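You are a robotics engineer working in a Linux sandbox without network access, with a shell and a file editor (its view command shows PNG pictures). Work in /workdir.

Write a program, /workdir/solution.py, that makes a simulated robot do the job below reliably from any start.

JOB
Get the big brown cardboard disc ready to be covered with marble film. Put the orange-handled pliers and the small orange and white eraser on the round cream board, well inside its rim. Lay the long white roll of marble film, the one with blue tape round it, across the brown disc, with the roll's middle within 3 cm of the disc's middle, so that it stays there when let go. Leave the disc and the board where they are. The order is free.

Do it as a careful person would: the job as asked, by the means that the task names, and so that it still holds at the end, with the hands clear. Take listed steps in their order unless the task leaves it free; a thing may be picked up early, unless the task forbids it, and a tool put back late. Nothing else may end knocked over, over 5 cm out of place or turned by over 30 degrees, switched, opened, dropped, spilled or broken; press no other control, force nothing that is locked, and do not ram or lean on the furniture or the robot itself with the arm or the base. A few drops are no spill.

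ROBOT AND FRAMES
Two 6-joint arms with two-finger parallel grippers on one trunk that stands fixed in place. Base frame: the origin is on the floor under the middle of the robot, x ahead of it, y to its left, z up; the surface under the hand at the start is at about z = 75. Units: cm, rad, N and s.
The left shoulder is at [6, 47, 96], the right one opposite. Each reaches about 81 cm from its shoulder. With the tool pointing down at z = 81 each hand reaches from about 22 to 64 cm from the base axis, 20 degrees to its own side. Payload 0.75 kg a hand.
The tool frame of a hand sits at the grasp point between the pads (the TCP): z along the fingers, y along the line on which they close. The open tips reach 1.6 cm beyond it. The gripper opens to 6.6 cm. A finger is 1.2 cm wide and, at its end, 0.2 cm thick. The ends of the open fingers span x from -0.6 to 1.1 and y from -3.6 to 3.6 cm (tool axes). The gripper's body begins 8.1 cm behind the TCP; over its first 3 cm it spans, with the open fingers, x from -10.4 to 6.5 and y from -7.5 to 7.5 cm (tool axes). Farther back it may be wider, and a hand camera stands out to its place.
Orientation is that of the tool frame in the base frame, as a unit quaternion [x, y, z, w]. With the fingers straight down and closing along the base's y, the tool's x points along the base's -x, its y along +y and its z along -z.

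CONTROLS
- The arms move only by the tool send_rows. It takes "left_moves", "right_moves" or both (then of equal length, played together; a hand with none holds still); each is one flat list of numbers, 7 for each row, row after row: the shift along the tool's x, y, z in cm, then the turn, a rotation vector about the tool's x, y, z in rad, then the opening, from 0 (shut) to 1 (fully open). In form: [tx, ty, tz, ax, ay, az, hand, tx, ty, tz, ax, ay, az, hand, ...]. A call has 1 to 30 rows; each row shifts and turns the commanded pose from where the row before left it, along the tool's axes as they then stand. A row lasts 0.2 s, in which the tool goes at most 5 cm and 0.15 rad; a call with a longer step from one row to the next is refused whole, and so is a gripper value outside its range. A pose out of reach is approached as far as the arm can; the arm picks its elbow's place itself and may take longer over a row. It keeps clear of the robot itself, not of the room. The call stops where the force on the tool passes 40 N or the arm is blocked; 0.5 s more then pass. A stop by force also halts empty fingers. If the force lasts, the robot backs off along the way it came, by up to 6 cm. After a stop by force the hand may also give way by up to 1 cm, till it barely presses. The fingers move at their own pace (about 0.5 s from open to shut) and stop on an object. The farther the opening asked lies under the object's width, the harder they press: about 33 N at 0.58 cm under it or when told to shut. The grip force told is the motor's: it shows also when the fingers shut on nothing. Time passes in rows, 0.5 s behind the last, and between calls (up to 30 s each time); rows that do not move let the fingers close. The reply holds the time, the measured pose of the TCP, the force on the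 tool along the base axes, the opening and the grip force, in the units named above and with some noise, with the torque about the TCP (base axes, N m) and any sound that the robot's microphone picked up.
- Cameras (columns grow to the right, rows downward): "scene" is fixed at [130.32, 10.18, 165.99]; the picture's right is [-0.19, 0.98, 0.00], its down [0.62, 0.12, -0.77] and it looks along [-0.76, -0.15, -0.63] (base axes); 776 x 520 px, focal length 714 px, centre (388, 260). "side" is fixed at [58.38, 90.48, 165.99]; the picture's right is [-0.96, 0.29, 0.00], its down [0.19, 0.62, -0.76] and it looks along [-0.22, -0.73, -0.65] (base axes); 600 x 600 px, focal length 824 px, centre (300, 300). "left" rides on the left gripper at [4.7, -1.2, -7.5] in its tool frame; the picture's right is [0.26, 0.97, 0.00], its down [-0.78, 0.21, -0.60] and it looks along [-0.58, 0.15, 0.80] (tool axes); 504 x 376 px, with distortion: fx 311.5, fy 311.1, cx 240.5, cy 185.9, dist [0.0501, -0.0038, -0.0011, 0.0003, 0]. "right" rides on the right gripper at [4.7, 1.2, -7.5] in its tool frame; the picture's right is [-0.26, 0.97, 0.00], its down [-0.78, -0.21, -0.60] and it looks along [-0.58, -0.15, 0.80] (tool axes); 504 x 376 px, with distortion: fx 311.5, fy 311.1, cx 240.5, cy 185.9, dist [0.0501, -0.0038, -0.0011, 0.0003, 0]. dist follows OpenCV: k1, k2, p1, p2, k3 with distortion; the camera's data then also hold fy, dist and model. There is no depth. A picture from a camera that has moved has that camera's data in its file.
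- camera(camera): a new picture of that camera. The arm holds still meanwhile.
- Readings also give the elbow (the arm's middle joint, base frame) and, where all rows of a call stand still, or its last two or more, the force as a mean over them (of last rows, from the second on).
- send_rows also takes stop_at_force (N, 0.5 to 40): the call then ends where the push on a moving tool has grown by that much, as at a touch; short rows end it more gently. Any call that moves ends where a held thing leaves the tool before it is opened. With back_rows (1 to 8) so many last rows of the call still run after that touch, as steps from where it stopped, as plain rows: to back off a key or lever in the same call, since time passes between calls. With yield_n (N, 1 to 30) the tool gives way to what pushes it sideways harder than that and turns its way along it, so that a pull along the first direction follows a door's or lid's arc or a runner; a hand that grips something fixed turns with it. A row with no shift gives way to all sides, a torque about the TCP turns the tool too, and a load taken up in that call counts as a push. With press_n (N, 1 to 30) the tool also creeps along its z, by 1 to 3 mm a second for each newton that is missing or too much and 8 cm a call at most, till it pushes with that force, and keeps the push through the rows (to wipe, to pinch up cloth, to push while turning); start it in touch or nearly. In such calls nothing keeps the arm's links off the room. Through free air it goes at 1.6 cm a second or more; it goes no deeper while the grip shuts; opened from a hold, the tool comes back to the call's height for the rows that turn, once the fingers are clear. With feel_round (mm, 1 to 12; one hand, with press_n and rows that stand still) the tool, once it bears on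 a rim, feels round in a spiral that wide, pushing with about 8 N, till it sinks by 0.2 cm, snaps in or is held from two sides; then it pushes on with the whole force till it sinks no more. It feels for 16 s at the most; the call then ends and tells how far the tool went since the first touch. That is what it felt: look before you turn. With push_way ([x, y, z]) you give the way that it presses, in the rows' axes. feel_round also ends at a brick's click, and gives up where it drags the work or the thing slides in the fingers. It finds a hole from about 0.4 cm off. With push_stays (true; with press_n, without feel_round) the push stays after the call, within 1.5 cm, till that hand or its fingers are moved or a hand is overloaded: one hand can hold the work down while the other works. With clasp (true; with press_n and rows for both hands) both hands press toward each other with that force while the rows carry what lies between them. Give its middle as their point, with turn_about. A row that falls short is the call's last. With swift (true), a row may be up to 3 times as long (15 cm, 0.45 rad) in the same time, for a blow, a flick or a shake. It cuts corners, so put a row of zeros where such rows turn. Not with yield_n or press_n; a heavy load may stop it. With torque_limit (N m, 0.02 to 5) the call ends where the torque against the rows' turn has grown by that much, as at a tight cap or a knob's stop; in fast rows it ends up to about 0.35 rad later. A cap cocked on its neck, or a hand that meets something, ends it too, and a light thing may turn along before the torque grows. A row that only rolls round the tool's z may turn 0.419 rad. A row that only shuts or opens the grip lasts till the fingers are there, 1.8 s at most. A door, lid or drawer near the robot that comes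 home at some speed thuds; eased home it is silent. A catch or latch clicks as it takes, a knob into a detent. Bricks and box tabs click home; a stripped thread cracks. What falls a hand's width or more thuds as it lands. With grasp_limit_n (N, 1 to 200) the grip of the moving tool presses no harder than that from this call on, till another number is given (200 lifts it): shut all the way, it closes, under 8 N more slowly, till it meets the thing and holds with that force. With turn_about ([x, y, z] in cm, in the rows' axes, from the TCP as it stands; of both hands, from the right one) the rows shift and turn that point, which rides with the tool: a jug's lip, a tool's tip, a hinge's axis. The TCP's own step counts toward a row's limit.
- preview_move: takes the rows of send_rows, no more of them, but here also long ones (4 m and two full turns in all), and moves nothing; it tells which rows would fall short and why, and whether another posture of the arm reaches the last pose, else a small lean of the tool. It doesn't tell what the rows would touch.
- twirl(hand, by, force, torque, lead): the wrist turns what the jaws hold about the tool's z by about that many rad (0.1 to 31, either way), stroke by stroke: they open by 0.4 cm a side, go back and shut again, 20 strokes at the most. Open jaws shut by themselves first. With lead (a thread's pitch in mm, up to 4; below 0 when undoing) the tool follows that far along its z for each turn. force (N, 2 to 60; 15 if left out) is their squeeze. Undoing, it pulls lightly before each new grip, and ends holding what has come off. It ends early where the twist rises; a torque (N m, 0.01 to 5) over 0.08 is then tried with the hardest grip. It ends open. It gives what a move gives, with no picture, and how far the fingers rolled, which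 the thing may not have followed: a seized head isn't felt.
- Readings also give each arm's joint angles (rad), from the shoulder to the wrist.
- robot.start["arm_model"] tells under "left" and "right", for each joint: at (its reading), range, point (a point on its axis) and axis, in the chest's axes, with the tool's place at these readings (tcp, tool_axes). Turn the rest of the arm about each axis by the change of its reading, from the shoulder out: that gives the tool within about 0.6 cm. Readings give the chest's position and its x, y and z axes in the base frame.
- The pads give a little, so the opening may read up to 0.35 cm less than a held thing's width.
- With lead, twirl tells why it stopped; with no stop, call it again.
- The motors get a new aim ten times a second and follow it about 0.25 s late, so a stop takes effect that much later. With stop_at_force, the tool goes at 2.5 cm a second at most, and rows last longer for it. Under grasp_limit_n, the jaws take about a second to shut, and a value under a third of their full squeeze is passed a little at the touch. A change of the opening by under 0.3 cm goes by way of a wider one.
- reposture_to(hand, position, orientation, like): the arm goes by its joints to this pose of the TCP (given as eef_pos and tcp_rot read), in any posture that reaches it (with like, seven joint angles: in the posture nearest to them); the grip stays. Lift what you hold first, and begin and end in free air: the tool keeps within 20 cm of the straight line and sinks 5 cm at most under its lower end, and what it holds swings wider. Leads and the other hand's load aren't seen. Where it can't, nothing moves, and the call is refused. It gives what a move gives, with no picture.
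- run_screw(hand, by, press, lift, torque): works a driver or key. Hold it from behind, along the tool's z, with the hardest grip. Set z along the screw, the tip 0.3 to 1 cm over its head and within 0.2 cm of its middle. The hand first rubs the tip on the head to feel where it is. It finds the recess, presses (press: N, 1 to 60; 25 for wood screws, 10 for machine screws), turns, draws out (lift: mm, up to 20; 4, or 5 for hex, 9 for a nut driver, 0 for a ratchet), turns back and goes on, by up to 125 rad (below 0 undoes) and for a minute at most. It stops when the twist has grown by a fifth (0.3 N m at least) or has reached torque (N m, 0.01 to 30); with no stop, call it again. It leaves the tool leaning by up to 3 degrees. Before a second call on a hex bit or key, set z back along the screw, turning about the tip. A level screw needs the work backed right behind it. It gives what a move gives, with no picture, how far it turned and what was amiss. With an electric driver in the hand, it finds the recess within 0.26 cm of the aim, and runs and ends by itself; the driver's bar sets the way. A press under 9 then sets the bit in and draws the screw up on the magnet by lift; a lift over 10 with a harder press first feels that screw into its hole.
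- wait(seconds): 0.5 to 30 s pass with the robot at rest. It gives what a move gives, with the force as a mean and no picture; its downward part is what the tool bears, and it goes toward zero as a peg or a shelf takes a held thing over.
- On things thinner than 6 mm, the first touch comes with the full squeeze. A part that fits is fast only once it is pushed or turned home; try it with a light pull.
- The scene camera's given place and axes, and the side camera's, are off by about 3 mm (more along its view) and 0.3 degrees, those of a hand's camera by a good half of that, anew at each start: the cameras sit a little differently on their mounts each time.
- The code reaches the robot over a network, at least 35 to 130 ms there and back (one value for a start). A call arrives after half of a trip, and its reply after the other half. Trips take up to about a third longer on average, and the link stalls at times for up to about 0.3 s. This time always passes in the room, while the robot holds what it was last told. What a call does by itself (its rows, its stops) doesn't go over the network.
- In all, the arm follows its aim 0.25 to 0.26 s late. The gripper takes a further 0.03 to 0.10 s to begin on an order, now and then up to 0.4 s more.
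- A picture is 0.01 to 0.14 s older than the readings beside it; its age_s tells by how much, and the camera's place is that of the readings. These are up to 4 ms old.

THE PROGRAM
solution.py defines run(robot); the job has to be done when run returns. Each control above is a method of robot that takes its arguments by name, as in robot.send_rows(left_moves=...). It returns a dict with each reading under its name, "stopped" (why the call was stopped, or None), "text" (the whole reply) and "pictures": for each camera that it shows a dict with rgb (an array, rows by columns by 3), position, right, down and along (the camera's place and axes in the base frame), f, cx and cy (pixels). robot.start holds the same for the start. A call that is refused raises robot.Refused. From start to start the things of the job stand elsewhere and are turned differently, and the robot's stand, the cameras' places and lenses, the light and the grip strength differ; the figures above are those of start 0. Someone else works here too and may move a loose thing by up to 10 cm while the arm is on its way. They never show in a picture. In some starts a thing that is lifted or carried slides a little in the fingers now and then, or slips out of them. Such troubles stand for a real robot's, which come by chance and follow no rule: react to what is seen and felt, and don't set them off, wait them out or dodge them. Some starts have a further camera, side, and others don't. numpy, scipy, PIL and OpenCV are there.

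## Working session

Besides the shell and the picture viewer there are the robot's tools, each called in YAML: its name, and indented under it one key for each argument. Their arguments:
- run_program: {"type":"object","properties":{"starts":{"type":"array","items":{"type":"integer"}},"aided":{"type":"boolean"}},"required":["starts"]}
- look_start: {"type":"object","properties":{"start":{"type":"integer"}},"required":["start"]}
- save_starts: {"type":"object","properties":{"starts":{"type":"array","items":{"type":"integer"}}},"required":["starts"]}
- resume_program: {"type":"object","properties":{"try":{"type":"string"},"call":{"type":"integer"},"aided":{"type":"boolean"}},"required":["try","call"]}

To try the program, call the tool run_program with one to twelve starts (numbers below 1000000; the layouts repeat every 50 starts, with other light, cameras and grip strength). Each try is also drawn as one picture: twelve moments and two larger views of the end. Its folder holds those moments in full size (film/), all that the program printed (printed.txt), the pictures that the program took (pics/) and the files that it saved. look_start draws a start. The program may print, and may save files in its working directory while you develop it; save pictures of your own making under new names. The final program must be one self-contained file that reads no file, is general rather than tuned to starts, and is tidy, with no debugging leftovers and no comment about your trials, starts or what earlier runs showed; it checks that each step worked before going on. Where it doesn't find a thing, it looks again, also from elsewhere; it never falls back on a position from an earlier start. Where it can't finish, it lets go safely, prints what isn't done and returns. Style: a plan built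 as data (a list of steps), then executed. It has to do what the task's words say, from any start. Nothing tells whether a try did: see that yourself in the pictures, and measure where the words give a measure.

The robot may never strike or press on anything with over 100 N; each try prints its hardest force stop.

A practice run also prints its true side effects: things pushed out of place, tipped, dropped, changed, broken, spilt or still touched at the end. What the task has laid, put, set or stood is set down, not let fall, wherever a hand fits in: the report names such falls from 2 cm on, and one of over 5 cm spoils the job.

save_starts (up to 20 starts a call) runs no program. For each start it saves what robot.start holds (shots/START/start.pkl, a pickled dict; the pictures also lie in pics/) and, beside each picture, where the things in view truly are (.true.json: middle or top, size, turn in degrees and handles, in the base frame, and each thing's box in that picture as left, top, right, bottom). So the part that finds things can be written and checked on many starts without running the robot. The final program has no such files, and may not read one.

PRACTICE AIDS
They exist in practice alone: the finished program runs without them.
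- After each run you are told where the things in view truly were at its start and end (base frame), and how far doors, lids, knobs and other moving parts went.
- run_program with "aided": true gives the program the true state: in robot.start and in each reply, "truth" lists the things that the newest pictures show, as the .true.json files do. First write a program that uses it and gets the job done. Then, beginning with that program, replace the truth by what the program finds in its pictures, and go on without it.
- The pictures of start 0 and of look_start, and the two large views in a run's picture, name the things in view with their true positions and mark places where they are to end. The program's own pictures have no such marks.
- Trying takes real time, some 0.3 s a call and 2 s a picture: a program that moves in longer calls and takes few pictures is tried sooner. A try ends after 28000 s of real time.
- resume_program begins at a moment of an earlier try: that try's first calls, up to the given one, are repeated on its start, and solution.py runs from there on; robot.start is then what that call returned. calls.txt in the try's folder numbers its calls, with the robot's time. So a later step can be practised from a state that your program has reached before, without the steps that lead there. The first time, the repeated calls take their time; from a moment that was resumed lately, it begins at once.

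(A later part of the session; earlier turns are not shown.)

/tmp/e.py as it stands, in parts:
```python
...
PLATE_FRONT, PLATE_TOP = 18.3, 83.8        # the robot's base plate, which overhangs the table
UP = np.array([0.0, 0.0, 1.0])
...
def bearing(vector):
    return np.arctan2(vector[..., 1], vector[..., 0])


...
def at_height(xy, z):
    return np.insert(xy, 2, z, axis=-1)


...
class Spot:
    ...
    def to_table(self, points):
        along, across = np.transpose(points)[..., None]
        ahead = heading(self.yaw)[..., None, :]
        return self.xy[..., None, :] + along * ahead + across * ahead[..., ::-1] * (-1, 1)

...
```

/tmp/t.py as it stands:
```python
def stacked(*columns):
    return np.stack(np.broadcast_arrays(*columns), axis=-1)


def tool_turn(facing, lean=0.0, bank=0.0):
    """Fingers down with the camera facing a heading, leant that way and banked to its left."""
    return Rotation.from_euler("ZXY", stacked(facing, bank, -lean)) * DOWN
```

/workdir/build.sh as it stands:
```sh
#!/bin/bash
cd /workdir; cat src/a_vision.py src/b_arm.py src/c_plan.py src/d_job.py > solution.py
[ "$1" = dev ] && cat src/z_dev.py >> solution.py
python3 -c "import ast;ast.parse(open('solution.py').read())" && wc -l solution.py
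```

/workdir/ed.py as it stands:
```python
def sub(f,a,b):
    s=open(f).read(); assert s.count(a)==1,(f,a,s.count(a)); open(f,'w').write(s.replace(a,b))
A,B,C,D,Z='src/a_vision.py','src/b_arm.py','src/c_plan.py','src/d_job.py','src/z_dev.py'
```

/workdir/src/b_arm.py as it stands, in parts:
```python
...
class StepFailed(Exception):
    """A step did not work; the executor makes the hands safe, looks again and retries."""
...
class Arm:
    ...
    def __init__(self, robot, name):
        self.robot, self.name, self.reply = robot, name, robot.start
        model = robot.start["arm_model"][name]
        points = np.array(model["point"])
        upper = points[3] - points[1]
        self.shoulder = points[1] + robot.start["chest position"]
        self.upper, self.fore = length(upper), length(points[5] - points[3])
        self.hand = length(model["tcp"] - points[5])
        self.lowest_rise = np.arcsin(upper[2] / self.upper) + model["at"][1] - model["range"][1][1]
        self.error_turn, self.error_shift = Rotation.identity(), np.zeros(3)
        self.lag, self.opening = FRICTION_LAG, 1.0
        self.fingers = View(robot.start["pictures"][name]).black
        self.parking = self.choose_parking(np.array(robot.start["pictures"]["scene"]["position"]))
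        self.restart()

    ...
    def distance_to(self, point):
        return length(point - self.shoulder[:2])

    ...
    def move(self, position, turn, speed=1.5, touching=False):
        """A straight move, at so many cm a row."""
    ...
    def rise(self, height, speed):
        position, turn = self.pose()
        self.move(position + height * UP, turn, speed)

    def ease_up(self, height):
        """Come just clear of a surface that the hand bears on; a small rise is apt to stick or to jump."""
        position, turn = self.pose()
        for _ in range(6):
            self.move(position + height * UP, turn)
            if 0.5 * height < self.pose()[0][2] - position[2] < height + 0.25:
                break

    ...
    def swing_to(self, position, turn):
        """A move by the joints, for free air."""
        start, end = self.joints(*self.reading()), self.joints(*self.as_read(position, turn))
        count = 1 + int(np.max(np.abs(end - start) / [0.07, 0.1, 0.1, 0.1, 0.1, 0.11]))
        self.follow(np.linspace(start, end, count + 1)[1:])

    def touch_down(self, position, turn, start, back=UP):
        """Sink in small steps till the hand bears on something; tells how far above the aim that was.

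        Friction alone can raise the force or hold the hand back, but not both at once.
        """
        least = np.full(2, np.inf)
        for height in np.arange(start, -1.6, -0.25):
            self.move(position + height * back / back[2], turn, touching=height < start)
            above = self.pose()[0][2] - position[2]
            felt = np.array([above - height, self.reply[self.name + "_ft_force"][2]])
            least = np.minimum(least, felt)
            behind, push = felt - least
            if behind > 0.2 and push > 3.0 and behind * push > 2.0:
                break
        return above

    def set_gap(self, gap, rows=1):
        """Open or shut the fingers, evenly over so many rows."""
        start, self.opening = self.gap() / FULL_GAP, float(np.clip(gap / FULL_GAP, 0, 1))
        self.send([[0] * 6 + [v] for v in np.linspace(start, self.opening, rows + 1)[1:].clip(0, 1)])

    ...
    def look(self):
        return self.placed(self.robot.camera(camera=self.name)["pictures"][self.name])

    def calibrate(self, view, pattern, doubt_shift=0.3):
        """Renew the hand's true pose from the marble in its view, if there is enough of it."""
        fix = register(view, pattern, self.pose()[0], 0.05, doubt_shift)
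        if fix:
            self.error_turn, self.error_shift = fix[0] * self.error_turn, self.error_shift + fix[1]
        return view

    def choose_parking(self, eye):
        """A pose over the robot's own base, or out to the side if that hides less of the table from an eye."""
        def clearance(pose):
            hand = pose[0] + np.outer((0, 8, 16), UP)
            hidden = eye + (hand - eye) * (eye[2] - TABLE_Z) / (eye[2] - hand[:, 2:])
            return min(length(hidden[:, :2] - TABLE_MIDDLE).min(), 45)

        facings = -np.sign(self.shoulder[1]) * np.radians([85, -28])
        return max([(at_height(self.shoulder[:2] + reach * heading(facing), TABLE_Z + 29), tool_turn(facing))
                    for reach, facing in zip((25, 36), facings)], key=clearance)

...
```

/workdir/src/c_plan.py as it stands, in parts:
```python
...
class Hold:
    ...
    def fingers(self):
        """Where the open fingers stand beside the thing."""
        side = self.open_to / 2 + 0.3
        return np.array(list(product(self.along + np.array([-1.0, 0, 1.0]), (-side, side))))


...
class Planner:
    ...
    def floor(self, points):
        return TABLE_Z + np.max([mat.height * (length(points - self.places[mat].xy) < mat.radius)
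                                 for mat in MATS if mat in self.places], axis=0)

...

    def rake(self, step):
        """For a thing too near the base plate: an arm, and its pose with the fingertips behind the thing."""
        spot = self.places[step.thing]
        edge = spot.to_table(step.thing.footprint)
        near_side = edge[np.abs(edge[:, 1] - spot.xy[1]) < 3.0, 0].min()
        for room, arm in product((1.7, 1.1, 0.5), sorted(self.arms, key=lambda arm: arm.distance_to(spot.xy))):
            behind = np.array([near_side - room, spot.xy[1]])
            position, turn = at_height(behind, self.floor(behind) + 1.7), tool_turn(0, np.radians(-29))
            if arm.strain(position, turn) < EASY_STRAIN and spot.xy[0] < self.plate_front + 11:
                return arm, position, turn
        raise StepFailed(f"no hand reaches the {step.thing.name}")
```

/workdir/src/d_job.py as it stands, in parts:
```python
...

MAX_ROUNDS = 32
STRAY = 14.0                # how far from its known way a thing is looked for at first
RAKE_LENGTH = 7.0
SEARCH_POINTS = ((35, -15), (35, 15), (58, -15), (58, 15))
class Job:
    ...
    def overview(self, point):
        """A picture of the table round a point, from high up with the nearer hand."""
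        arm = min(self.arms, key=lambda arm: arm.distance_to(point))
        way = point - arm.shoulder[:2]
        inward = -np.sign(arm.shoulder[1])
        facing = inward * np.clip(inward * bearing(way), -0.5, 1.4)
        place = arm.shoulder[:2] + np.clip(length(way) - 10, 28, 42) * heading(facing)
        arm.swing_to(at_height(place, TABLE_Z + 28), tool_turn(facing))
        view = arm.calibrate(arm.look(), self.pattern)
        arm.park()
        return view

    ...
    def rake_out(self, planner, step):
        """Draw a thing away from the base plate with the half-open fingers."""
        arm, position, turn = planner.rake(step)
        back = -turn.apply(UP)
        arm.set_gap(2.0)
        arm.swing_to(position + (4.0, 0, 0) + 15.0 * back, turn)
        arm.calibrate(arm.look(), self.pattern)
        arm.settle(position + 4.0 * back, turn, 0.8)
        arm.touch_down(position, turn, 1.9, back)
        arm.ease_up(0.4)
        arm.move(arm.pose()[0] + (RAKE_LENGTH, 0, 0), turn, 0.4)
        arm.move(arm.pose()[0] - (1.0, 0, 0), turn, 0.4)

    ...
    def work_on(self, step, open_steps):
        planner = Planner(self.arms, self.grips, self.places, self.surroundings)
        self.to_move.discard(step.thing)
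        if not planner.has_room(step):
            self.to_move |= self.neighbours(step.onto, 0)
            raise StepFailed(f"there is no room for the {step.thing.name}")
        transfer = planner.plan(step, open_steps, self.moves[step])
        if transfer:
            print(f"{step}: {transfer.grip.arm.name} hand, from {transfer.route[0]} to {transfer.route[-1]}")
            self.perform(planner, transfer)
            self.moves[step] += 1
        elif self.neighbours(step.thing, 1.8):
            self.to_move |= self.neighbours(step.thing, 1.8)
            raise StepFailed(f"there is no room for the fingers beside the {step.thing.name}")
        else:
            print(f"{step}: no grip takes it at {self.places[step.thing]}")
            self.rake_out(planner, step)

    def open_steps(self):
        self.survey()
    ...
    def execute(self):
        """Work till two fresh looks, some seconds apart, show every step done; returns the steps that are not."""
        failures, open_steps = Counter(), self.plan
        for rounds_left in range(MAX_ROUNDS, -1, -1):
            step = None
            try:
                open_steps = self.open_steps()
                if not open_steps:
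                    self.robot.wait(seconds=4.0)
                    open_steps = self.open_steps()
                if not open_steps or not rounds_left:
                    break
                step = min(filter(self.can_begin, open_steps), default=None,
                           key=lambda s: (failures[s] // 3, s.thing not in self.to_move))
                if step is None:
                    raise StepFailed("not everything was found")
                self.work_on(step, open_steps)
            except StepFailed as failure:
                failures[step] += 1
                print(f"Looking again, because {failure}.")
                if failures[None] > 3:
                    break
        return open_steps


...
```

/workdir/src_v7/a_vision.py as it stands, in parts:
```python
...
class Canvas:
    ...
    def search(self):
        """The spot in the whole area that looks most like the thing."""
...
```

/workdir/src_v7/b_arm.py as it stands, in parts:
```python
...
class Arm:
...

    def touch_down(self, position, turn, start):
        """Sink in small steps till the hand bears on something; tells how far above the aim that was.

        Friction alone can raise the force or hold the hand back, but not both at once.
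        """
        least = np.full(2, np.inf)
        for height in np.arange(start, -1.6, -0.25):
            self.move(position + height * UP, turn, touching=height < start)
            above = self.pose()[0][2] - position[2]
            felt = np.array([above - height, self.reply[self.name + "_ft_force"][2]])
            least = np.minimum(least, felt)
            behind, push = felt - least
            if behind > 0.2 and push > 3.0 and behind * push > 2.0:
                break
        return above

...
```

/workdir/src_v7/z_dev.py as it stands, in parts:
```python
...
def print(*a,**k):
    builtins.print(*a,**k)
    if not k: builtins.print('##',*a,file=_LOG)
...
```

```bash
cd /workdir && for f in runs/0[12]*/printed.txt; do grep -q "All steps" $f && grep -c "Looking again" $f; done | sort -n | uniq -c; python3 - <<'E'
from ed import *
s=open(C).read(); i=s.index("    def rake(self, step):")
s=s[:i]+'''    def rake(self, step):
        """For a thing too near the base plate: an arm, and its pose with the shut fingers behind the thing."""
        spot = self.places[step.thing]
        if spot.xy[0] > self.plate_front + 11:
            raise StepFailed(f"no hand reaches the {step.thing.name}")
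        arm = min(self.arms, key=lambda arm: arm.distance_to(spot.xy))
        xs, ys = spot.to_table(step.thing.footprint).T
        wanted = np.where(np.abs(ys - ys[:, None]) < 1.5, xs, np.inf).min(axis=1) - 1.4
        reached = np.maximum(wanted, PLATE_FRONT + arm.error_shift[0] + 0.5)
        best = np.argmin(10 * (reached - wanted) + np.abs(ys - spot.xy[1]))
        behind = np.array([reached[best], ys[best]])
        return arm, at_height(behind, self.floor(behind) + 1.5), tool_turn(arm.inward * np.pi / 2, 0, arm.inward * 0.45)
'''
open(C,'w').write(s)
sub(B,"""        self.upper, self.fore =""","""        self.inward = -np.sign(self.shoulder[1])
        self.upper, self.fore =""")
sub(B,"facings = -np.sign(self.shoulder[1]) * np.radians([85, -28])","facings = self.inward * np.radians([85, -28])")
sub(D,"""        inward = -np.sign(arm.shoulder[1])
        facing = inward * np.clip(inward * bearing(way), -0.5, 1.4)""","""        facing = arm.inward * np.clip(arm.inward * bearing(way), -0.5, 1.4)""")
sub(D,"with the half-open fingers.","with the shut fingers.")
sub(D,"""        arm.set_gap(2.0)
        arm.swing_to(position + (4.0, 0, 0) + 15.0 * back, turn)
        arm.calibrate(arm.look(), self.pattern)
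""","""        arm.swing_to(position + (4.0, 0, 0) + 15.0 * back, turn)
        arm.calibrate(arm.look(), self.pattern)
        arm.set_gap(0.0)
""")
sub(D,"""            print(f"{step}: no grip takes it at {self.places[step.thing]}")
            self.rake_out(planner, step)
""","""            self.rake_out(planner, step)
            raise StepFailed(f"the {step.thing.name} lay too near the base plate for a grip")
""")
sub(D,"""                if step is None:
                    raise""","""                if failures[step] >= MAX_FAILURES:
                    break
                if step is None:
                    raise""")
sub(D,"""                if failures[None] > 3:
                    break
""","")
sub(D,"MAX_ROUNDS = 32\n","MAX_ROUNDS = 32\nMAX_FAILURES = 9            # of one step\n")
E
./build.sh dev
```

```text
     82 0
     29 1
      4 2
      2 3
1391 solution.py
```

resume_program:
  try: "007_start0"
  call: 271

```text
start 0: the program ran to its end; ended at 802 s after 327 calls; force stops 0; side effects: cream disc was pushed out of place; picture: runs/031_start0/film.png
truly, at the start (base frame, cm): eraser middle [40.3, -10.5, 75.9], turned -90.0 degrees; cream board top [31.3, 17.2, 75.2], turned 89.0 degrees; pliers middle [35.1, -15.0, 76.0], turned -90.0 degrees; taped marble film roll middle [60.0, -10.9, 77.1], turned -90.0 degrees; brown cardboard disc top [36.0, -15.0, 75.3], turned -90.0 degrees; pliers handle middle [37.5, -12.9, 76.0], turned to -0.0 degrees (shut 0.0, open 22.0); cardboard disc middle [36.0, -15.0, 75.2], turned -90.0 degrees; cream board disc middle [31.4, 19.3, 75.1], turned 89.0 degrees; glue gun stand middle [54.3, -39.3, 76.6], turned to -0.0 degrees (shut 0.0, open 135.0)
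truly, at the end (base frame, cm): eraser middle [21.1, 6.0, 75.6], turned -91.0 degrees; cream board top [28.6, 40.5, 75.2], turned 81.0 degrees; pliers middle [29.8, 41.9, 75.9], turned -89.0 degrees; taped marble film roll middle [35.4, -14.5, 77.2], turned -93.0 degrees; brown cardboard disc top [35.6, -14.9, 75.3], turned -90.0 degrees; cream board disc middle [29.0, 42.5, 75.1], turned 81.0 degrees; pliers handle middle [32.2, 44.0, 75.8], turned to -0.0 degrees (shut 0.0, open 22.0); cardboard disc middle [35.6, -14.8, 75.2], turned -90.0 degrees
truly, parts that move: pliers handle turns from 0 (shut) to 22 (open) degrees: -0 at the start, -0 to -0 on the way, -0 at the end; glue gun stand turns from 0 (shut) to 135 (open) degrees: -0 at the start, -0 to -0 on the way, -0 at the end; glue gun trigger turns from 0 (shut) to 16 (open) degrees: -0 at the start, -0 to -0 on the way, -0 at the end
Looking again, because the eraser lay too near the base plate for a grip.
Looking again, because the eraser lay too near the base plate for a grip.
Looking again, because the eraser lay too near the base plate for a grip.
film roll onto the brown disc: right hand, from (59.5, -11.3) at 90 deg to (34.3, -15.3) at 88 deg
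Looking again, because the eraser lay too near the base plate for a grip.
Looking again, because the eraser lay too near the base plate for a grip.
Looking again, because the eraser lay too near the base plate for a grip.
Looking again, because the eraser lay too near the base plate for a grip.
Looking again, because the eraser lay too near the base plate for a grip.
Looking again, because the eraser lay too near the base plate for a grip.
Not done: eraser onto the cream board.
```

```bash
cd /workdir; sed -n 4,34p runs/031_start0/log.txt | cut -c1-150; ls runs/031_start0/pics | grep left.png | sort -n | head -30 | tr '\n' ' '; ls runs/031_start0/film
```

```text
survey pliers (29.7, 41.4) at 92 deg m0.96 | eraser (19.8, 6.7) at 84 deg m0.85 | film ro (59.5, -11.2) at 90 deg m0.85 | brown d (34.3, -15.3) at 0 d
  look [-2.78  4.08  3.66] [-1.42  0.22  0.17]
  gap 0.0 -> 0.0 25.9 F [-1.   0.2  3.8]
    m l t382.4 [18.93  7.42 80.1 ] err [-0.07 -0.02 -0.18] [-0.2  0.4  0.2] F [ 1.8 -0.4  5.4] gap 0.0
    m l t383.3 [18.11  7.42 78.4 ] err [-0.1  -0.04  0.09] [-0.1 -0.1 -0.1] F [ 1.7 -2.5  5.4] gap 0.0
    T l t384.1 [17.99  7.42 78.15] err [ 0.01  0.04 -0.11] [ 0.2 -0.1  0.3] F [1.2 0.4 5.1] gap 0.0
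    T l t384.9 [17.87  7.42 77.9 ] err [ 0.1   0.09 -0.12] [ 0.2 -0.1  0.3] F [ 3.2 -2.7  5.1] gap 0.0
    T l t385.6 [17.75  7.42 77.65] err [ 0.09  0.11 -0.05] [ 0.3 -0.1  0.5] F [ 1.5 -3.1  6.3] gap 0.0
    T l t386.4 [17.63  7.42 77.4 ] err [ 0.    0.11 -0.06] [ 0.3 -0.1  0.5] F [ 2.7 -3.   5.1] gap 0.0
    T l t387.1 [17.51  7.42 77.15] err [ 0.    0.08 -0.1 ] [ 0.3 -0.1  0.5] F [ 1.7 -0.4  5.3] gap 0.0
    T l t387.9 [17.39  7.42 76.9 ] err [0.08 0.14 0.06] [ 0.3 -0.1  0.5] F [ 3.5 -2.3  5.5] gap 0.0
    T l t388.7 [17.27  7.42 76.65] err [0.13 0.15 0.23] [ 0.3 -0.1  0.5] F [1.3 1.4 5.5] gap 0.0
    T l t389.4 [17.15  7.42 76.4 ] err [0.25 0.16 0.46] [ 0.4 -0.1  0.4] F [-0.1  1.1  5.1] gap 0.0
    T l t390.2 [17.02  7.42 76.15] err [0.36 0.16 0.7 ] [ 0.4 -0.1  0.4] F [-0.3  2.2  5.5] gap 0.0
    T l t390.9 [16.9   7.42 75.9 ] err [0.47 0.17 0.94] [ 0.4 -0.1  0.4] F [-0.1  1.6  5.6] gap 0.0
    T l t391.7 [16.78  7.42 75.65] err [0.59 0.17 1.17] [0.5 0.  0.4] F [1.  1.1 5. ] gap 0.0
    T l t392.5 [16.66  7.42 75.4 ] err [0.7  0.17 1.41] [0.4 0.  0.3] F [-0.3  1.8  4.8] gap 0.0
    T l t393.2 [16.54  7.42 75.15] err [0.82 0.18 1.65] [0.4 0.  0.3] F [-0.5  2.1  4.9] gap 0.0
  touch 0.3
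    m l t394.0 [17.36  7.6  77.2 ] err [0.47 0.31 1.23] [ 0.9  0.9 -0.2] F [-1.4  0.7 -7.7] gap 0.0
    m l t394.8 [17.36  7.6  77.2 ] err [ 0.49 -0.18  0.64] [-0.8 -0.8  0.2] F [ 3.6 -5.1  2.4] gap 0.0
    m l t395.5 [17.36  7.6  77.2 ] err [ 0.18 -0.24  0.51] [-0.7 -0.6 -0. ] F [ 1.6 -1.6  4.8] gap 0.0
    m l t396.3 [17.36  7.6  77.2 ] err [ 0.16 -0.22  0.49] [-0.6 -0.6 -0.1] F [ 1.7 -0.4  3.8] gap 0.0
    m l t397.0 [17.36  7.6  77.2 ] err [ 0.14 -0.2   0.48] [-0.6 -0.6 -0.1] F [ 1.9 -0.3  5.3] gap 0.0
    m l t397.8 [17.36  7.6  77.2 ] err [ 0.14 -0.17  0.45] [-0.7 -0.5 -0.1] F [1.4 0.1 4.4] gap 0.0
    m l t402.0 [24.5   7.43 77.65] err [ 0.08 -0.74  0.59] [-1.1 -0.5  0.1] F [-11.   13.6   3.2] gap 0.0
    m l t403.1 [23.58  6.69 78.24] err [ 0.09 -0.05  0.  ] [-0.1  0.1 -0. ] F [  9.7 -13.9  -8.3] gap 0.0
## Looking again, because the eraser lay too near the base plate for a grip.
    m l t404.9 [23.67  6.64 81.24] err [ 0.06 -0.25 -0.06] [-0.2  0.2  0. ] F [-0.8  1.5 -8.4] gap 0.0
    m l t406.6 [26.72  6.64 89.54] err [ 0.02 -0.37 -0.15] [-0.2  0.3 -0.1] F [-1.3 -1.2 -8.8] gap 0.0
survey pliers (29.7, 41.4) at 92 deg m0.96 | eraser (19.9, 6.7) at 84 deg m0.87 | film ro (59.5, -11.2) at 90 deg m0.85 | brown d (34.2, -15.2) at 0 d
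312_left.png 318_left.png 349_left.png 382_left.png 462_left.png 493_left.png 524_left.png 555_left.png 584_left.png 617_left.png 00_368s.png
01_368s.png
02_409s.png
03_448s.png
04_489s.png
05_509s.png
06_586s.png
07_623s.png
08_669s.png
09_712s.png
10_799s.png
11_802s.png
```

```bash
cd /workdir && python3 - <<'E'
from ed import *
sub(B,"def touch_down(self, position, turn, start, back=UP):","def touch_down(self, position, turn, start):")
sub(B,"position + height * back / back[2], turn","position + height * UP, turn")
sub(D,"""        arm.touch_down(position, turn, 1.9, back)
        arm.ease_up(0.4)
""","""        arm.move(position + 0.5 * back, turn, 0.5)
        arm.touch_down(position + (1.2, 0, 0), turn, 0.6)       # right at the plate, the arm would not go lower
        arm.ease_up(0.3)
""")
sub(D,"RAKE_LENGTH = 7.0","RAKE_LENGTH = 5.0")
E
./build.sh dev
```

```text
1392 solution.py
```

resume_program:
  try: "007_start0"
  call: 271

```text
start 0: the program ran to its end; ended at 581 s after 151 calls; force stops 0; side effects: cream disc was pushed out of place; eraser was dropped, not set down; eraser was let fall 10 cm into its place; picture: runs/032_start0/film.png
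truly, at the start (base frame, cm): eraser middle [40.3, -10.5, 75.9], turned -90.0 degrees; cream board top [31.3, 17.2, 75.2], turned 89.0 degrees; pliers middle [35.1, -15.0, 76.0], turned -90.0 degrees; taped marble film roll middle [60.0, -10.9, 77.1], turned -90.0 degrees; brown cardboard disc top [36.0, -15.0, 75.3], turned -90.0 degrees; pliers handle middle [37.5, -12.9, 76.0], turned to -0.0 degrees (shut 0.0, open 22.0); cardboard disc middle [36.0, -15.0, 75.2], turned -90.0 degrees; cream board disc middle [31.4, 19.3, 75.1], turned 89.0 degrees; glue gun stand middle [54.3, -39.3, 76.6], turned to -0.0 degrees (shut 0.0, open 135.0)
truly, at the end (base frame, cm): eraser middle [24.6, 39.8, 75.7], turned -91.0 degrees; cream board top [28.6, 40.5, 75.2], turned 81.0 degrees; pliers middle [29.8, 41.9, 75.9], turned -89.0 degrees; taped marble film roll middle [35.7, -14.5, 77.4], turned -92.0 degrees; brown cardboard disc top [35.7, -14.8, 75.3], turned -90.0 degrees; cardboard disc middle [35.7, -14.7, 75.2], turned -90.0 degrees; cream board disc middle [29.0, 42.5, 75.1], turned 81.0 degrees; pliers handle middle [32.2, 44.0, 75.8], turned to 0.0 degrees (shut 0.0, open 22.0)
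truly, parts that move: pliers handle turns from 0 (shut) to 22 (open) degrees: -0 at the start, -0 to -0 on the way, 0 at the end; glue gun stand turns from 0 (shut) to 135 (open) degrees: -0 at the start, -0 to -0 on the way, -0 at the end; glue gun trigger turns from 0 (shut) to 16 (open) degrees: -0 at the start, -0 to -0 on the way, -0 at the end
Looking again, because the eraser lay too near the base plate for a grip.
Looking again, because the eraser lay too near the base plate for a grip.
eraser onto the cream board: left hand, from (24.8, 6.6) at 82 deg to (23.2, 42.2) at 90 deg
film roll onto the brown disc: right hand, from (59.5, -11.2) at 89 deg to (34.3, -15.2) at 88 deg
All steps are done.
```

```bash
cd /workdir && grep -v "^    T" runs/032_start0/log.txt | sed -n 4,62p | cut -c1-150; ls runs/032_start0/film; ls runs/032_start0/pics | grep png | sort -n | tr '\n' ' '
```

```text
survey pliers (29.7, 41.4) at 92 deg m0.96 | eraser (19.8, 6.7) at 84 deg m0.85 | film ro (59.5, -11.2) at 90 deg m0.85 | brown d (34.3, -15.3) at 0 d
  look [-2.77  4.12  3.66] [-1.42  0.21  0.17]
  gap 0.0 -> 0.0 25.9 F [-8.5  9.9  0.4]
    m l t382.9 [18.93  7.42 80.1 ] err [-0.06 -0.14 -0.2 ] [ 0.  -0.2  0.2] F [ 2.2 -1.1  5.4] gap 0.0
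    m l t383.7 [18.93  7.42 80.1 ] err [-0.26  0.09 -0.12] [ 0.5  0.6 -0.3] F [ 1.3 -5.4 -6.1] gap 0.0
    m l t384.5 [18.93  7.42 80.1 ] err [-0.01  0.05 -0.15] [ 0.1  0.  -0.3] F [  5.9 -11.6  -5.5] gap 0.0
    m l t386.5 [17.41  7.42 76.95] err [ 0.18 -0.13  0.16] [-0.4 -0.3  0.2] F [ 3.1 -2.9  5.1] gap 0.0
    m l t387.2 [18.39  7.42 77.1 ] err [ 0.08 -0.26  0.03] [-0.1 -0.   0.4] F [-8.5 12.1  4.7] gap 0.0
  touch 0.19
    m l t391.0 [18.61  7.16 76.99] err [ 0.14 -0.14  0.06] [-0.5 -0.4 -0.1] F [ 3.  -5.7 -8. ] gap 0.0
    m l t394.2 [23.75  7.02 77.05] err [-0.18  0.07  0.02] [-0.1  0.2  0.1] F [-9.8 13.9  4.3] gap 0.0
    m l t395.4 [22.57  7.09 77.07] err [ 0.1   0.05 -0.07] [ 0.2  0.1 -0.2] F [  9.1 -15.6  -7.5] gap 0.0
## Looking again, because the eraser lay too near the base plate for a grip.
    m l t397.1 [22.67  7.14 80.  ] err [ 0.04 -0.07  0.1 ] [-0.   0.  -0.1] F [ 0.5 -1.3 -8.5] gap 0.0
    m l t398.9 [25.72  7.1  88.3 ] err [ 0.05  0.12 -0.05] [ 0.1 -0.1  0.1] F [-1.3 -0.5 -8.5] gap 0.0
survey pliers (29.7, 41.4) at 92 deg m0.96 | eraser (20.2, 6.7) at 86 deg m0.90 | film ro (59.5, -11.2) at 90 deg m0.85 | brown d (34.2, -15.2) at 0 d
  look [-2.95  3.53  3.99] [-1.4   0.22  0.31]
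  gap 0.0 -> 0.0 25.3 F [-11.1  15.    0.7]
    m l t412.5 [19.4  7.4 80.1] err [-0.03  0.22 -0.17] [ 0.4  0.3 -0.1] F [ 2.  -2.   5.5] gap 0.0
    m l t413.3 [19.4  7.4 80.1] err [ 0.07 -0.31  0.02] [-0.4 -0.2  0.2] F [ 0.7 -0.5 -7. ] gap 0.0
    m l t414.2 [19.4  7.4 80.1] err [-0.25  0.22 -0.18] [ 0.5  0.5 -0.2] F [  6.7 -13.8  -7.3] gap 0.0
    m l t416.1 [17.88  7.4  76.95] err [ 0.12 -0.01  0.22] [-0.1  0.2  0.2] F [ 2.1 -3.5  5.7] gap 0.0
    m l t416.9 [18.86  7.4  77.1 ] err [-0.04 -0.18  0.1 ] [-0.4 -0.4 -0.1] F [-6.3 13.3  3.3] gap 0.0
  touch 0.23
    m l t420.1 [19.03  7.23 77.03] err [ 0.01  0.04 -0.14] [ 0.3  0.3 -0.2] F [ 2.  -4.9 -7.8] gap 0.0
    m l t423.3 [24.04  7.27 76.89] err [-0.11 -0.09  0.05] [-0.1 -0.1  0.1] F [-10.7  13.8   5.8] gap 0.0
    m l t424.5 [22.93  7.18 76.94] err [ 0.04  0.25 -0.23] [0.5 0.2 0.3] F [ 10.7 -15.1  -8.5] gap 0.0
## Looking again, because the eraser lay too near the base plate for a grip.
    m l t426.2 [22.97  7.43 79.71] err [-0.04  0.17 -0.09] [ 0.2 -0.2  0. ] F [  7.4 -11.7  -8.3] gap 0.0
    m l t428.0 [26.04  7.39 88.  ] err [ 0.12 -0.08  0.02] [-0.3  0.  -0.2] F [-1.  -0.7 -9.3] gap 0.0
survey pliers (29.7, 41.4) at 92 deg m0.96 | eraser (24.8, 6.6) at 82 deg m0.99 | film ro (59.5, -11.2) at 89 deg m0.85 | brown d (34.2, -15.2) at 0 d
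plan left along 0.0 flip 0 lean 0 bank 0 lift 2.7 (24.8, 6.6) at 82 deg (24.0, 24.4) at 86 deg (23.2, 42.2) at 90 deg
## eraser onto the cream board: left hand, from (24.8, 6.6) at 82 deg to (23.2, 42.2) at 90 deg
  gap 6.6 -> 6.63 0.1 F [  2.4 -10.    3.5]
  look [-1.14  5.79  4.44] [-1.52  0.25  0.29]
    m l t446.4 [24.83  6.81 85.6 ] err [-0.18  0.31 -0.22] [0.5 0.6 0.3] F [ 2.  -1.8  5.2] gap 6.63
    m l t447.2 [24.83  6.81 85.6 ] err [ 0.04 -0.14 -0.07] [ 0.  -0.2  0. ] F [-4.3 11.5  2.3] gap 6.63
  look [-1.35  5.1   5.38] [-1.5   0.39  0.27]
  recheck eraser (24.5, 6.5) at 82 deg [-0.33 -0.11] -0.0 m0.94
    m l t449.1 [24.5  6.7 82.1] err [-0.06  0.07  0.01] [ 0.2  0.2 -0.2] F [0.5 0.7 6. ] gap 6.63
    m l t450.4 [24.5  6.7 79.8] err [-0.01 -0.08 -0.01] [ 0.  -0.1  0.3] F [ 1.9 -2.8  5.4] gap 6.63
  recheck eraser (24.3, 6.4) at 83 deg [-0.16 -0.06] 0.5 m0.86
  gap 4.6 -> 4.63 0.1 F [-0.3  1.3  6. ]
    m l t452.5 [24.33  6.64 79.1 ] err [ 0.06 -0.05  0.05] [ 0.  -0.1 -0.3] F [ 1.8 -3.3  5.3] gap 4.63
    m l t453.3 [24.33  6.64 78.5 ] err [ 0.01 -0.   -0.02] [-0.3 -0.1  0.2] F [ 2.9 -2.8  5.3] gap 4.63
  touch 0.44
    m l t463.9 [24.16  6.75 77.29] err [-0.07  0.23  1.41] [0.4 0.1 0.1] F [ 3.6 -6.8 -7.9] gap 4.63
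    m l t464.7 [24.16  6.75 77.29] err [ 0.18 -0.46  1.16] [-1.  -0.5  0.2] F [-5.2 11.6  4.9] gap 4.63
    m l t465.4 [24.16  6.75 77.29] err [-0.04 -0.06  0.1 ] [-0.3 -0.2 -0.2] F [ 1.8 -2.2  5.1] gap 4.63
  gap 0.0 -> 2.11 33.3 F [-0.5 -1.4  7.6]
  gap 0.0 -> 2.11 32.7 F [ 0.  -1.1  7. ]
    m l t470.1 [24.33  6.64 79.55] err [ 0.02  0.13 -0.45] [ 0.7  0.4 -0.1] F [-0.6  0.8 -9.7] gap 2.11
    m l t471.1 [24.33  6.64 79.55] err [ 0.02 -0.06  0.07] [-0.1  0.2  0.1] F [  7.1 -15.7  -6.7] gap 2.11
  carried err [-0.05 -0.14  0.89] [10.9 -5.3 -6.5] 2.11
    m l t480.7 [23.21 42.47 79.65] err [-0.13 -0.11  0.74] [-1.   0.   0.3] F [10.4 -3.  -4.4] gap 2.11
    m l t481.5 [23.21 42.47 79.65] err [-0.16 -0.1   0.73] [-1.1  0.1  0.3] F [ 9.6 -2.5 -4.7] gap 2.11
    m l t482.4 [23.21 42.47 79.65] err [-0.31 -0.27  0.99] [-1.3  0.1 -0.3] F [ 3.4 -1.8 -9.6] gap 2.11
    m l t483.4 [23.21 42.47 79.15] err [-0.37 -0.45  1.68] [-1.7 -0.  -0.6] F [  8.6  -1.9 -10.8] gap 2.11
  touch 3.8
00_368s.png
01_368s.png
02_371s.png
03_402s.png
04_423s.png
05_454s.png
06_480s.png
07_507s.png
08_524s.png
09_556s.png
10_575s.png
11_581s.png
310_scene.png 311_scene.png 312_left.png 313_right.png 315_right.png 316_scene.png 318_left.png 336_scene.png 338_left.png 355_scene.png 358_left.png 361_left.png 364_left.png 415_scene.png 418_right.png 420_right.png 421_scene.png 424_right.png 425_scene.png 465_scene.png 467_scene.png 
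```

View /workdir/runs/032_start0/film.png

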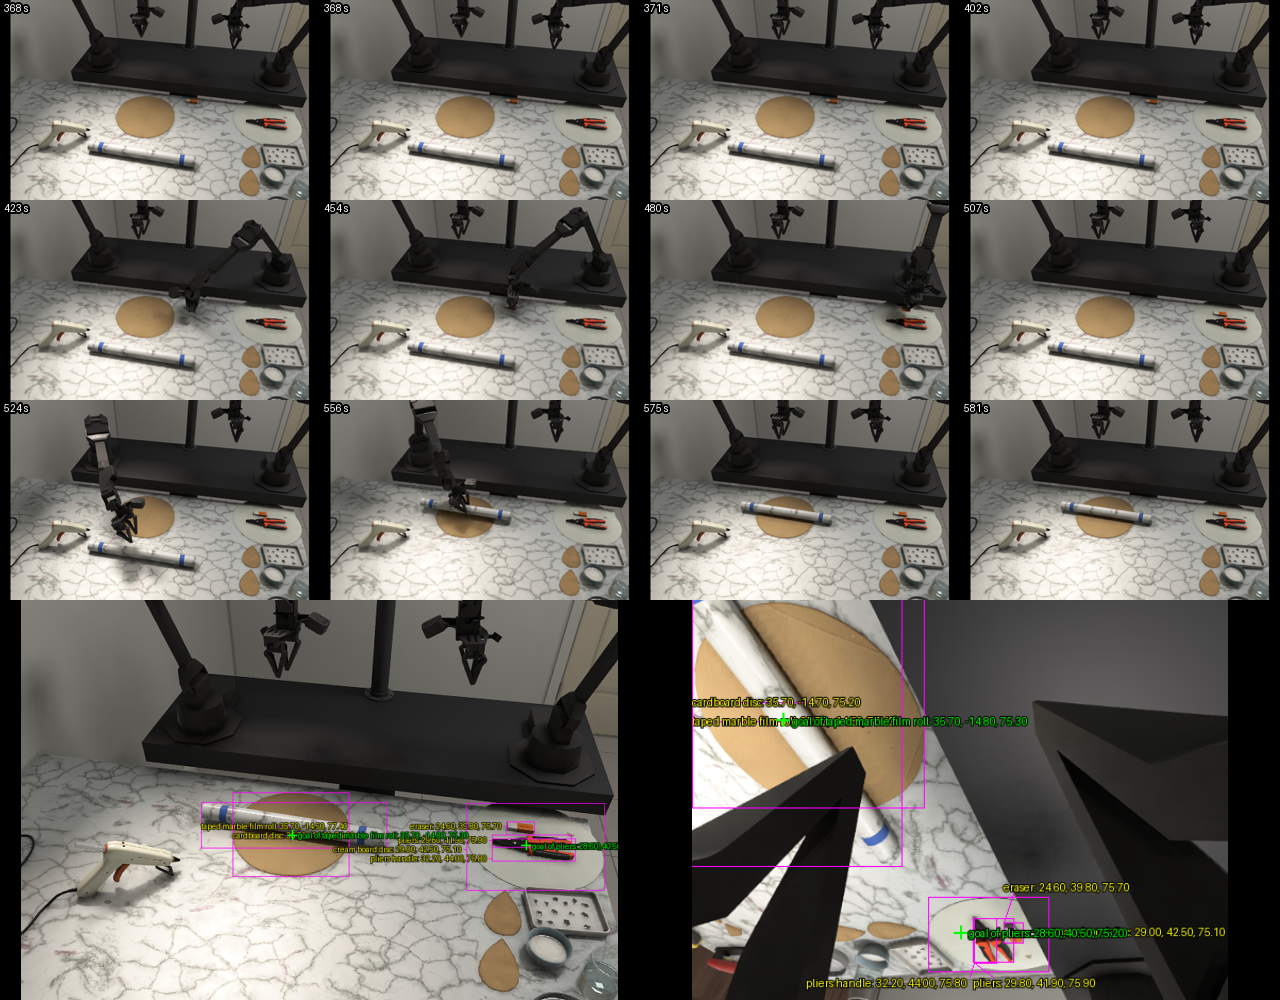

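```bash
cd /workdir && grep -E " 4(7[89]|8[0-4])\.[0-9] s" runs/032_start0/calls.txt | head -8; python3 - <<'E'
import glob,re,collections
full=[];vals=[]
for f in sorted(glob.glob('/workdir/runs/0[12]*/log.txt')):
    L=open(f).read().split('\n'); n=0
    for i,l in enumerate(L):
        if l.startswith('    T'): n+=1
        elif l.startswith('  touch'):
            v=float(l.split()[1]); gap=float(L[i-1].split()[-1]); nxt=' '.join(L[i+1:i+3])
            down='gap 0.0' not in ' '.join(L[i+1:i+9]) and 'gap 3.45 ' not in ' '.join(L[i+1:i+9])
            if int(f.split('/')[3][:3])>=17:
                vals.append((v,down))
                if n>=13: full.append((f.split('/')[3],n,v,down))
            n=0
        else: n=0
import numpy as np
print(len(vals),'set-downs',np.percentile([v for v,d in vals if d],[0,1,5,50,95,99,100]).round(2),'takes',np.percentile([v for v,d in vals if not d],[0,1,5,50,95,99,100]).round(2))
print(len(full),full[:30])
E
cat > src/x_exp6.py <<'E'


import re
def run(robot):
    for k in range(2):
        r = robot.send_rows(left_moves=[0,0,1.0,0,0,0,0.0])
        print({k:v for k,v in r.items() if 'left' not in k and 'right' not in k and k not in('text','pictures','chest axes')}, r['left_eef_pos']); print(r['text'][:420])
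    r = robot.send_rows(left_moves=[0,0,-1.0,0,0,0,0.0]); print(r['left_eef_pos'], r['text'][:100])
    p0, R0 = np.array(r["left_eef_pos"]), Rotation.from_quat(r["left_tcp_rot"])
    for y in (30,36,41,47,55):
      out='y %d: '%y
      for facing, lean in [(-90,0),(-45,0),(0,0),(-90,25),(-45,-25)]:
            R = tool_turn(*np.radians([facing, lean, 0])); z=77
            P = [np.array([36., y, 88]), np.array([34., y, z])] + [np.array([32 - 0.5 * k, y, z]) for k in range(28)]
            rows = [[*R0.inv().apply(P[0] - p0), *(R0.inv() * R).as_rotvec(), 0]]
            rows += [[*R.inv().apply(b - a), 0, 0, 0, 0] for a, b in zip(P, P[1:])]
            t = robot.preview_move(left_moves=[float(v) for row in rows for v in row])["text"]
            m = re.search(r"\(row (\d+): ([^;]*); short by ([\d.]+)", t)
            out+='| f%d l%d '%(facing,lean)+('%.1f %s '%(P[int(m[1])-1][0] + float(m[3]),m[2][-12:]) if m else 'free ')
      print(out)
E
(cat src/a_vision.py; echo; echo "DOWN = Rotation.from_quat([0, 1, 0, 0])"; cat /tmp/t.py src/x_exp6.py) > solution.py
```

```text
348 480.0 s send_rows
349 480.7 s send_rows
350 481.5 s send_rows
351 482.4 s send_rows
352 483.4 s send_rows
353 484.2 s send_rows
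354 484.9 s send_rows
612 set-downs [-0.71 -0.56 -0.32  0.12  3.64  4.1   4.4 ] takes [-0.35 -0.26 -0.14  0.09  0.41  0.58  0.87]
34 [('023_start123', 13, -0.61, True), ('024_start129', 14, 0.12, True), ('029_start0', 13, 0.99, True), ('029_start0', 13, 1.44, True), ('029_start0', 13, 3.79, True), ('029_start0', 13, 3.92, True), ('029_start0', 13, 3.91, True), ('029_start0', 13, 3.9, True), ('029_start0', 13, 3.86, True), ('029_start0', 13, 3.78, True), ('029_start0', 13, 3.73, True), ('029_start0', 13, 3.68, True), ('029_start0', 13, 3.63, True), ('029_start0', 13, 3.46, True), ('029_start0', 13, 3.51, True), ('029_start0', 13, 3.45, True), ('029_start0', 13, 3.51, True), ('029_start0', 13, 3.52, True), ('029_start0', 13, 3.49, True), ('029_start0', 13, 3.47, True), ('029_start0', 13, 3.44, True), ('029_start0', 13, 3.44, True), ('029_start0', 13, 3.43, True), ('029_start0', 13, 3.65, True), ('029_start0', 13, 3.62, True), ('029_start0', 13, 3.59, True), ('029_start0', 13, 3.6, True), ('029_start0', 13, 3.76, True), ('029_start0', 13, 3.91, True), ('029_start0', 13, 3.97, True)]
```

resume_program:
  try: "032_start0"
  call: 349

```text
start 0: the program ran to its end; ended at 484 s after 28 calls; force stops 0; side effects: cream disc was pushed out of place; eraser is still touched; picture: runs/033_start0/film.png
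truly, at the start (base frame, cm): eraser middle [40.3, -10.5, 75.9], turned -90.0 degrees; cream board top [31.3, 17.2, 75.2], turned 89.0 degrees; pliers middle [35.1, -15.0, 76.0], turned -90.0 degrees; taped marble film roll middle [60.0, -10.9, 77.1], turned -90.0 degrees; brown cardboard disc top [36.0, -15.0, 75.3], turned -90.0 degrees; pliers handle middle [37.5, -12.9, 76.0], turned to -0.0 degrees (shut 0.0, open 22.0); cardboard disc middle [36.0, -15.0, 75.2], turned -90.0 degrees; cream board disc middle [31.4, 19.3, 75.1], turned 89.0 degrees; glue gun stand middle [54.3, -39.3, 76.6], turned to -0.0 degrees (shut 0.0, open 135.0)
truly, at the end (base frame, cm): eraser middle [24.2, 40.7, 79.9], turned -88.0 degrees; cream board top [28.6, 40.5, 75.2], turned 81.0 degrees; pliers middle [29.8, 41.9, 75.9], turned -89.0 degrees; taped marble film roll middle [60.4, -10.9, 77.1], turned -90.0 degrees; brown cardboard disc top [35.6, -14.9, 75.3], turned -90.0 degrees; cream board disc middle [29.0, 42.5, 75.1], turned 81.0 degrees; pliers handle middle [32.2, 44.0, 75.8], turned to -0.0 degrees (shut 0.0, open 22.0); mirror piece middle [46.2, 45.3, 75.5], turned -41.0 degrees; mirror piece middle [46.0, 49.2, 75.5], turned -1.0 degrees; mirror piece middle [47.0, 47.2, 75.5], turned -23.0 degrees; mirror piece middle [46.7, 51.3, 75.5], turned 80.0 degrees; mirror piece middle [49.8, 44.7, 75.5], turned 48.0 degrees; mirror tray middle [49.5, 46.6, 75.9], turned -85.0 degrees; mirror piece middle [50.6, 41.6, 75.5], turned 36.0 degrees; mirror piece middle [49.4, 50.8, 75.5], turned 43.0 degrees; mirror piece middle [52.2, 46.7, 75.5], turned -2.0 degrees
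truly, parts that move: pliers handle turns from 0 (shut) to 22 (open) degrees: -0 at the start, -0 to -0 on the way, -0 at the end; glue gun stand turns from 0 (shut) to 135 (open) degrees: -0 at the start, -0 to -0 on the way, -0 at the end
{'stopped': None, 'time': 481.5, 'chest position': [0.01, -0.0, 95.99], 'stops so far': '2, the hardest at 40 N'} [24.57, 42.03, 80.56]
time: 481.5
left_eef_pos: [24.57, 42.03, 80.56]
left_tcp_rot: [-0.675, 0.737, -0.029, 0.035]
left_ft_force: [6.2, 0.0, -8.2]
left_ft_torque: [-0.2, -0.41, 0.03]
left_finger_gap: 2.08
left_grasp_force: 33.1
left_joint angles: [0.293, -0.112, 0.0, 2.731, -0.068, 0.438, 1.836]
left_elbow: [8.81, 46.29, 126.68]
left hand out of reach, approached as far as the arm can: row 1 (row 1: the arm would meet the robot's body; sh
{'stopped': None, 'time': 482.2, 'chest position': [0.01, -0.0, 95.99], 'stops so far': '2, the hardest at 40 N'} [24.56, 42.03, 80.56]
time: 482.2
left_eef_pos: [24.56, 42.03, 80.56]
left_tcp_rot: [-0.675, 0.737, -0.028, 0.034]
left_ft_force: [6.5, -0.1, -8.5]
left_ft_torque: [-0.18, -0.38, 0.03]
left_finger_gap: 2.08
left_grasp_force: 32.4
left_joint angles: [0.293, -0.112, 0.0, 2.731, -0.068, 0.438, 1.836]
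left_elbow: [8.81, 46.29, 126.68]
left hand out of reach, approached as far as the arm can: row 1 (row 1: the arm would meet the robot's body; 
[24.12, 42.09, 81.32] time: 483.0
left_eef_pos: [24.12, 42.09, 81.32]
left_tcp_rot: [-0.674, 0.738, -0.022, 0.032]
left_ft
y 30: | f-90 l0 21.0 robot's body | f-45 l0 21.7 robot's body | f0 l0 20.1 robot's body | f-90 l25 24.6 robot's body | f-45 l-25 20.1 robot's body 
y 36: | f-90 l0 21.0 robot's body | f-45 l0 21.7 robot's body | f0 l0 20.1 robot's body | f-90 l25 24.6 robot's body | f-45 l-25 20.1 robot's body 
y 41: | f-90 l0 23.7 robot's body | f-45 l0 22.2 robot's body | f0 l0 21.2 robot's body | f-90 l25 24.6 robot's body | f-45 l-25 20.1 robot's body 
y 47: | f-90 l0 24.1 robot's body | f-45 l0 22.5 robot's body | f0 l0 22.8 robot's body | f-90 l25 24.6 robot's body | f-45 l-25 20.1 robot's body 
y 55: | f-90 l0 23.4 robot's body | f-45 l0 22.9 robot's body | f0 l0 21.9 robot's body | f-90 l25 24.6 robot's body | f-45 l-25 20.5 robot's body
```

```bash
cd /workdir && for f in runs/01[7-9]*/log.txt runs/02[0-8]*/log.txt; do awk -v f=$f '/^  touch/{ if ($2>0.7) print f, $2, prev} {prev=$0}' $f; done | cut -c1-190; echo; grep -n -B16 "touch 0.12" runs/024_start129/log.txt | awk '/T /{n++} {print}' | tail -17 | cut -c1-130 | tail -8
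```

```text
runs/017_start55/log.txt 1.29     T r t33.9 [ 35.72 -20.5   77.9 ] err [0.18 0.26 0.39] [ 0.4 -0.1 -0. ] F [-7.1 -6.4 13.3] gap 6.59
runs/017_start83/log.txt 0.93     T r t151.2 [23.7  10.11 77.76] err [-0.11 -0.08  0.33] [-0.   0.   0.1] F [ -6.5 -18.3   7.6] gap 2.09
runs/017_start88/log.txt 1.8     T r t35.2 [ 32.02 -19.97  78.4 ] err [0.48 0.22 0.4 ] [ 0.7 -0.5 -0.6] F [-5.9 -5.9 13.2] gap 6.61
runs/018_start60/log.txt 1.24     T l t340.0 [25.01 12.32 77.9 ] err [ 0.01 -0.1   0.39] [-0.1 -0.  -0.2] F [ 0.3 -1.7 13.6] gap 5.96
runs/018_start77/log.txt 1.43     T l t101.2 [35.24  1.14 77.55] err [ 0.24 -0.28  0.78] [-0.6 -0.   0.1] F [-1.5  0.8  9.4] gap 6.6
runs/021_start103/log.txt 0.76     T r t263.6 [54.06 -7.2  77.59] err [ 0.09 -0.2   0.11] [-0.  -0.4 -0.1] F [6.9 3.8 2.8] gap 6.47
runs/021_start103/log.txt 0.73     T r t296.3 [ 30.28 -13.86  77.74] err [-0.04  0.13  0.38] [ 0.5  0.  -0.1] F [-4.4 -5.8 12.7] gap 4.12
runs/021_start107/log.txt 0.87     T l t182.5 [26.28 20.   77.75] err [-0.08 -0.08  0.27] [-0.3 -0.3  0.2] F [-0.5  2.1 17.9] gap 2.1
runs/021_start114/log.txt 1.56     T r t38.0 [ 36.2  -15.71  77.88] err [0.37 0.27 0.66] [ 0.5 -0.5 -0.1] F [-4.3 -3.8 15.6] gap 6.6
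runs/021_start118/log.txt 1.42     T r t309.2 [ 47.23 -32.4   77.94] err [0.42 0.22 0.57] [ 0.2 -1.4  0.5] F [-6.  -3.1 10.5] gap 4.13
runs/021_start119/log.txt 0.9     T r t343.4 [ 41.46 -13.59  77.99] err [ 0.07 -0.07  0.3 ] [ 0.2 -0.  -0.3] F [-6.4 -6.8 17. ] gap 4.18
runs/021_start60/log.txt 0.93     T r t205.4 [24.9   8.57 77.51] err [0.25 0.32 0.58] [ 0.8 -0.3 -0.2] F [-2.9 -5.8  9.5] gap 2.1
runs/022_start101/log.txt 1.01     T r t246.4 [ 51.16 -27.59  77.69] err [0.2  0.12 0.41] [ 0.2 -0.7  0.4] F [-15.8  -6.   10.9] gap 4.18
runs/022_start102/log.txt 2.11     T r t250.9 [ 31.52 -19.69  79.24] err [-0.2   0.03  0.26] [-0.5 -0.2  0.9] F [10.7  1.2 15.5] gap 5.39
runs/022_start102/log.txt 0.71     T r t314.4 [ 31.09 -19.25  77.99] err [-0.15  0.04  0.11] [0.4 0.1 0.2] F [-4.4 -3.6 13. ] gap 4.14
runs/022_start105/log.txt 0.75     T r t195.0 [ 36.12 -19.04  77.74] err [0.06 0.27 0.4 ] [0.4 0.  0.6] F [-8.4 -6.1 11.8] gap 4.15
runs/023_start102/log.txt 0.87     T r t133.4 [34.63  5.47 77.76] err [0.31 0.13 0.27] [ 0.5 -0.2  0. ] F [2.  4.3 5.4] gap 2.09
runs/023_start123/log.txt 0.96     T l t194.6 [53.7  10.44 77.19] err [ 0.46 -0.16  0.86] [-0.7 -1.   0.3] F [-7.9  4.4  8.4] gap 4.15
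runs/024_start127/log.txt 1.12     T l t238.8 [54.39  7.26 77.19] err [ 0.43 -0.06  1.02] [-0.8 -0.3  0.6] F [-5.2  4.8  8.5] gap 4.16
runs/024_start129/log.txt 0.85     T l t88.6 [35.65 -9.81 77.4 ] err [ 0.06 -0.19  0.45] [-0.6 -0.5 -0.2] F [1.6 0.5 6.3] gap 4.58
runs/024_start129/log.txt 0.78     T l t97.1 [36.   -9.82 77.15] err [ 0.11 -0.    0.63] [-0.4  0.1  0.2] F [-10.8  17.6  10.6] gap 4.61
runs/024_start129/log.txt 0.81     T l t103.8 [35.3  -9.81 77.65] err [-0.17  0.    0.16] [ 0.3 -0.2  0.1] F [-4.2  9.5  8.5] gap 4.59
runs/024_start135/log.txt 0.77     T l t41.9 [ 32.68 -10.5   77.15] err [-0.05 -0.21  0.62] [-0.3 -0.2 -0.1] F [-8.1 16.4 11.3] gap 6.62
runs/024_start135/log.txt 2.19     T l t47.4 [ 33.03 -10.5   78.15] err [ 0.11 -0.19  1.04] [-0.9  0.   0.6] F [-4.   7.3 14.5] gap 6.62
runs/024_start135/log.txt 2.11     T l t51.4 [ 32.33 -10.49  78.4 ] err [-0.1  -0.15  0.71] [-0.4  0.  -0.2] F [-7.  15.  10.9] gap 6.58
runs/028_start44/log.txt 1.46     T r t94.5 [ 30.27 -16.09  78.15] err [-0.08  0.07  0.31] [ 0.1 -0.2  0.4] F [-5.3 -7.6 16.5] gap 6.51
runs/028_start44/log.txt 1.45     T r t99.5 [ 29.92 -16.09  78.15] err [0.05 0.09 0.3 ] [ 0.3 -0.3  0.2] F [-2.6 -5.  15. ] gap 6.54
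runs/028_start44/log.txt 1.54     T r t105.3 [ 30.62 -16.1   77.9 ] err [0.25 0.35 0.64] [ 0.7 -0.5 -0.1] F [-5.  -9.  16.2] gap 6.57

130-    T l t156.6 [25.12 20.45 77.25] err [-0.08 -0.01  0.09] [0.1 0.1 0.2] F [0.5 2.2 4. ] gap 2.09
131-    T l t157.4 [25.12 20.45 77.  ] err [-0.08 -0.01  0.32] [0.1 0.2 0.3] F [1.1 1.9 4.6] gap 2.09
132-    T l t158.2 [25.12 20.45 76.75] err [-0.09 -0.01  0.56] [0.1 0.2 0.3] F [0.9 1.3 4.1] gap 2.09
133-    T l t158.9 [25.12 20.45 76.5 ] err [-0.1  0.   0.8] [0.1 0.2 0.3] F [-0.2  1.8  4.2] gap 2.09
134-    T l t159.7 [25.12 20.45 76.25] err [-0.11  0.    1.04] [0.1 0.2 0.3] F [-0.3  0.2  3.7] gap 2.09
135-    T l t160.4 [25.12 20.45 76.  ] err [-0.13  0.    1.27] [0.2 0.1 0.3] F [1.2 1.1 4.7] gap 2.09
136-    T l t161.2 [25.12 20.45 75.75] err [-0.14  0.    1.52] [0.2 0.1 0.3] F [-0.4  2.3  3.8] gap 2.09
137:  touch 0.12
```

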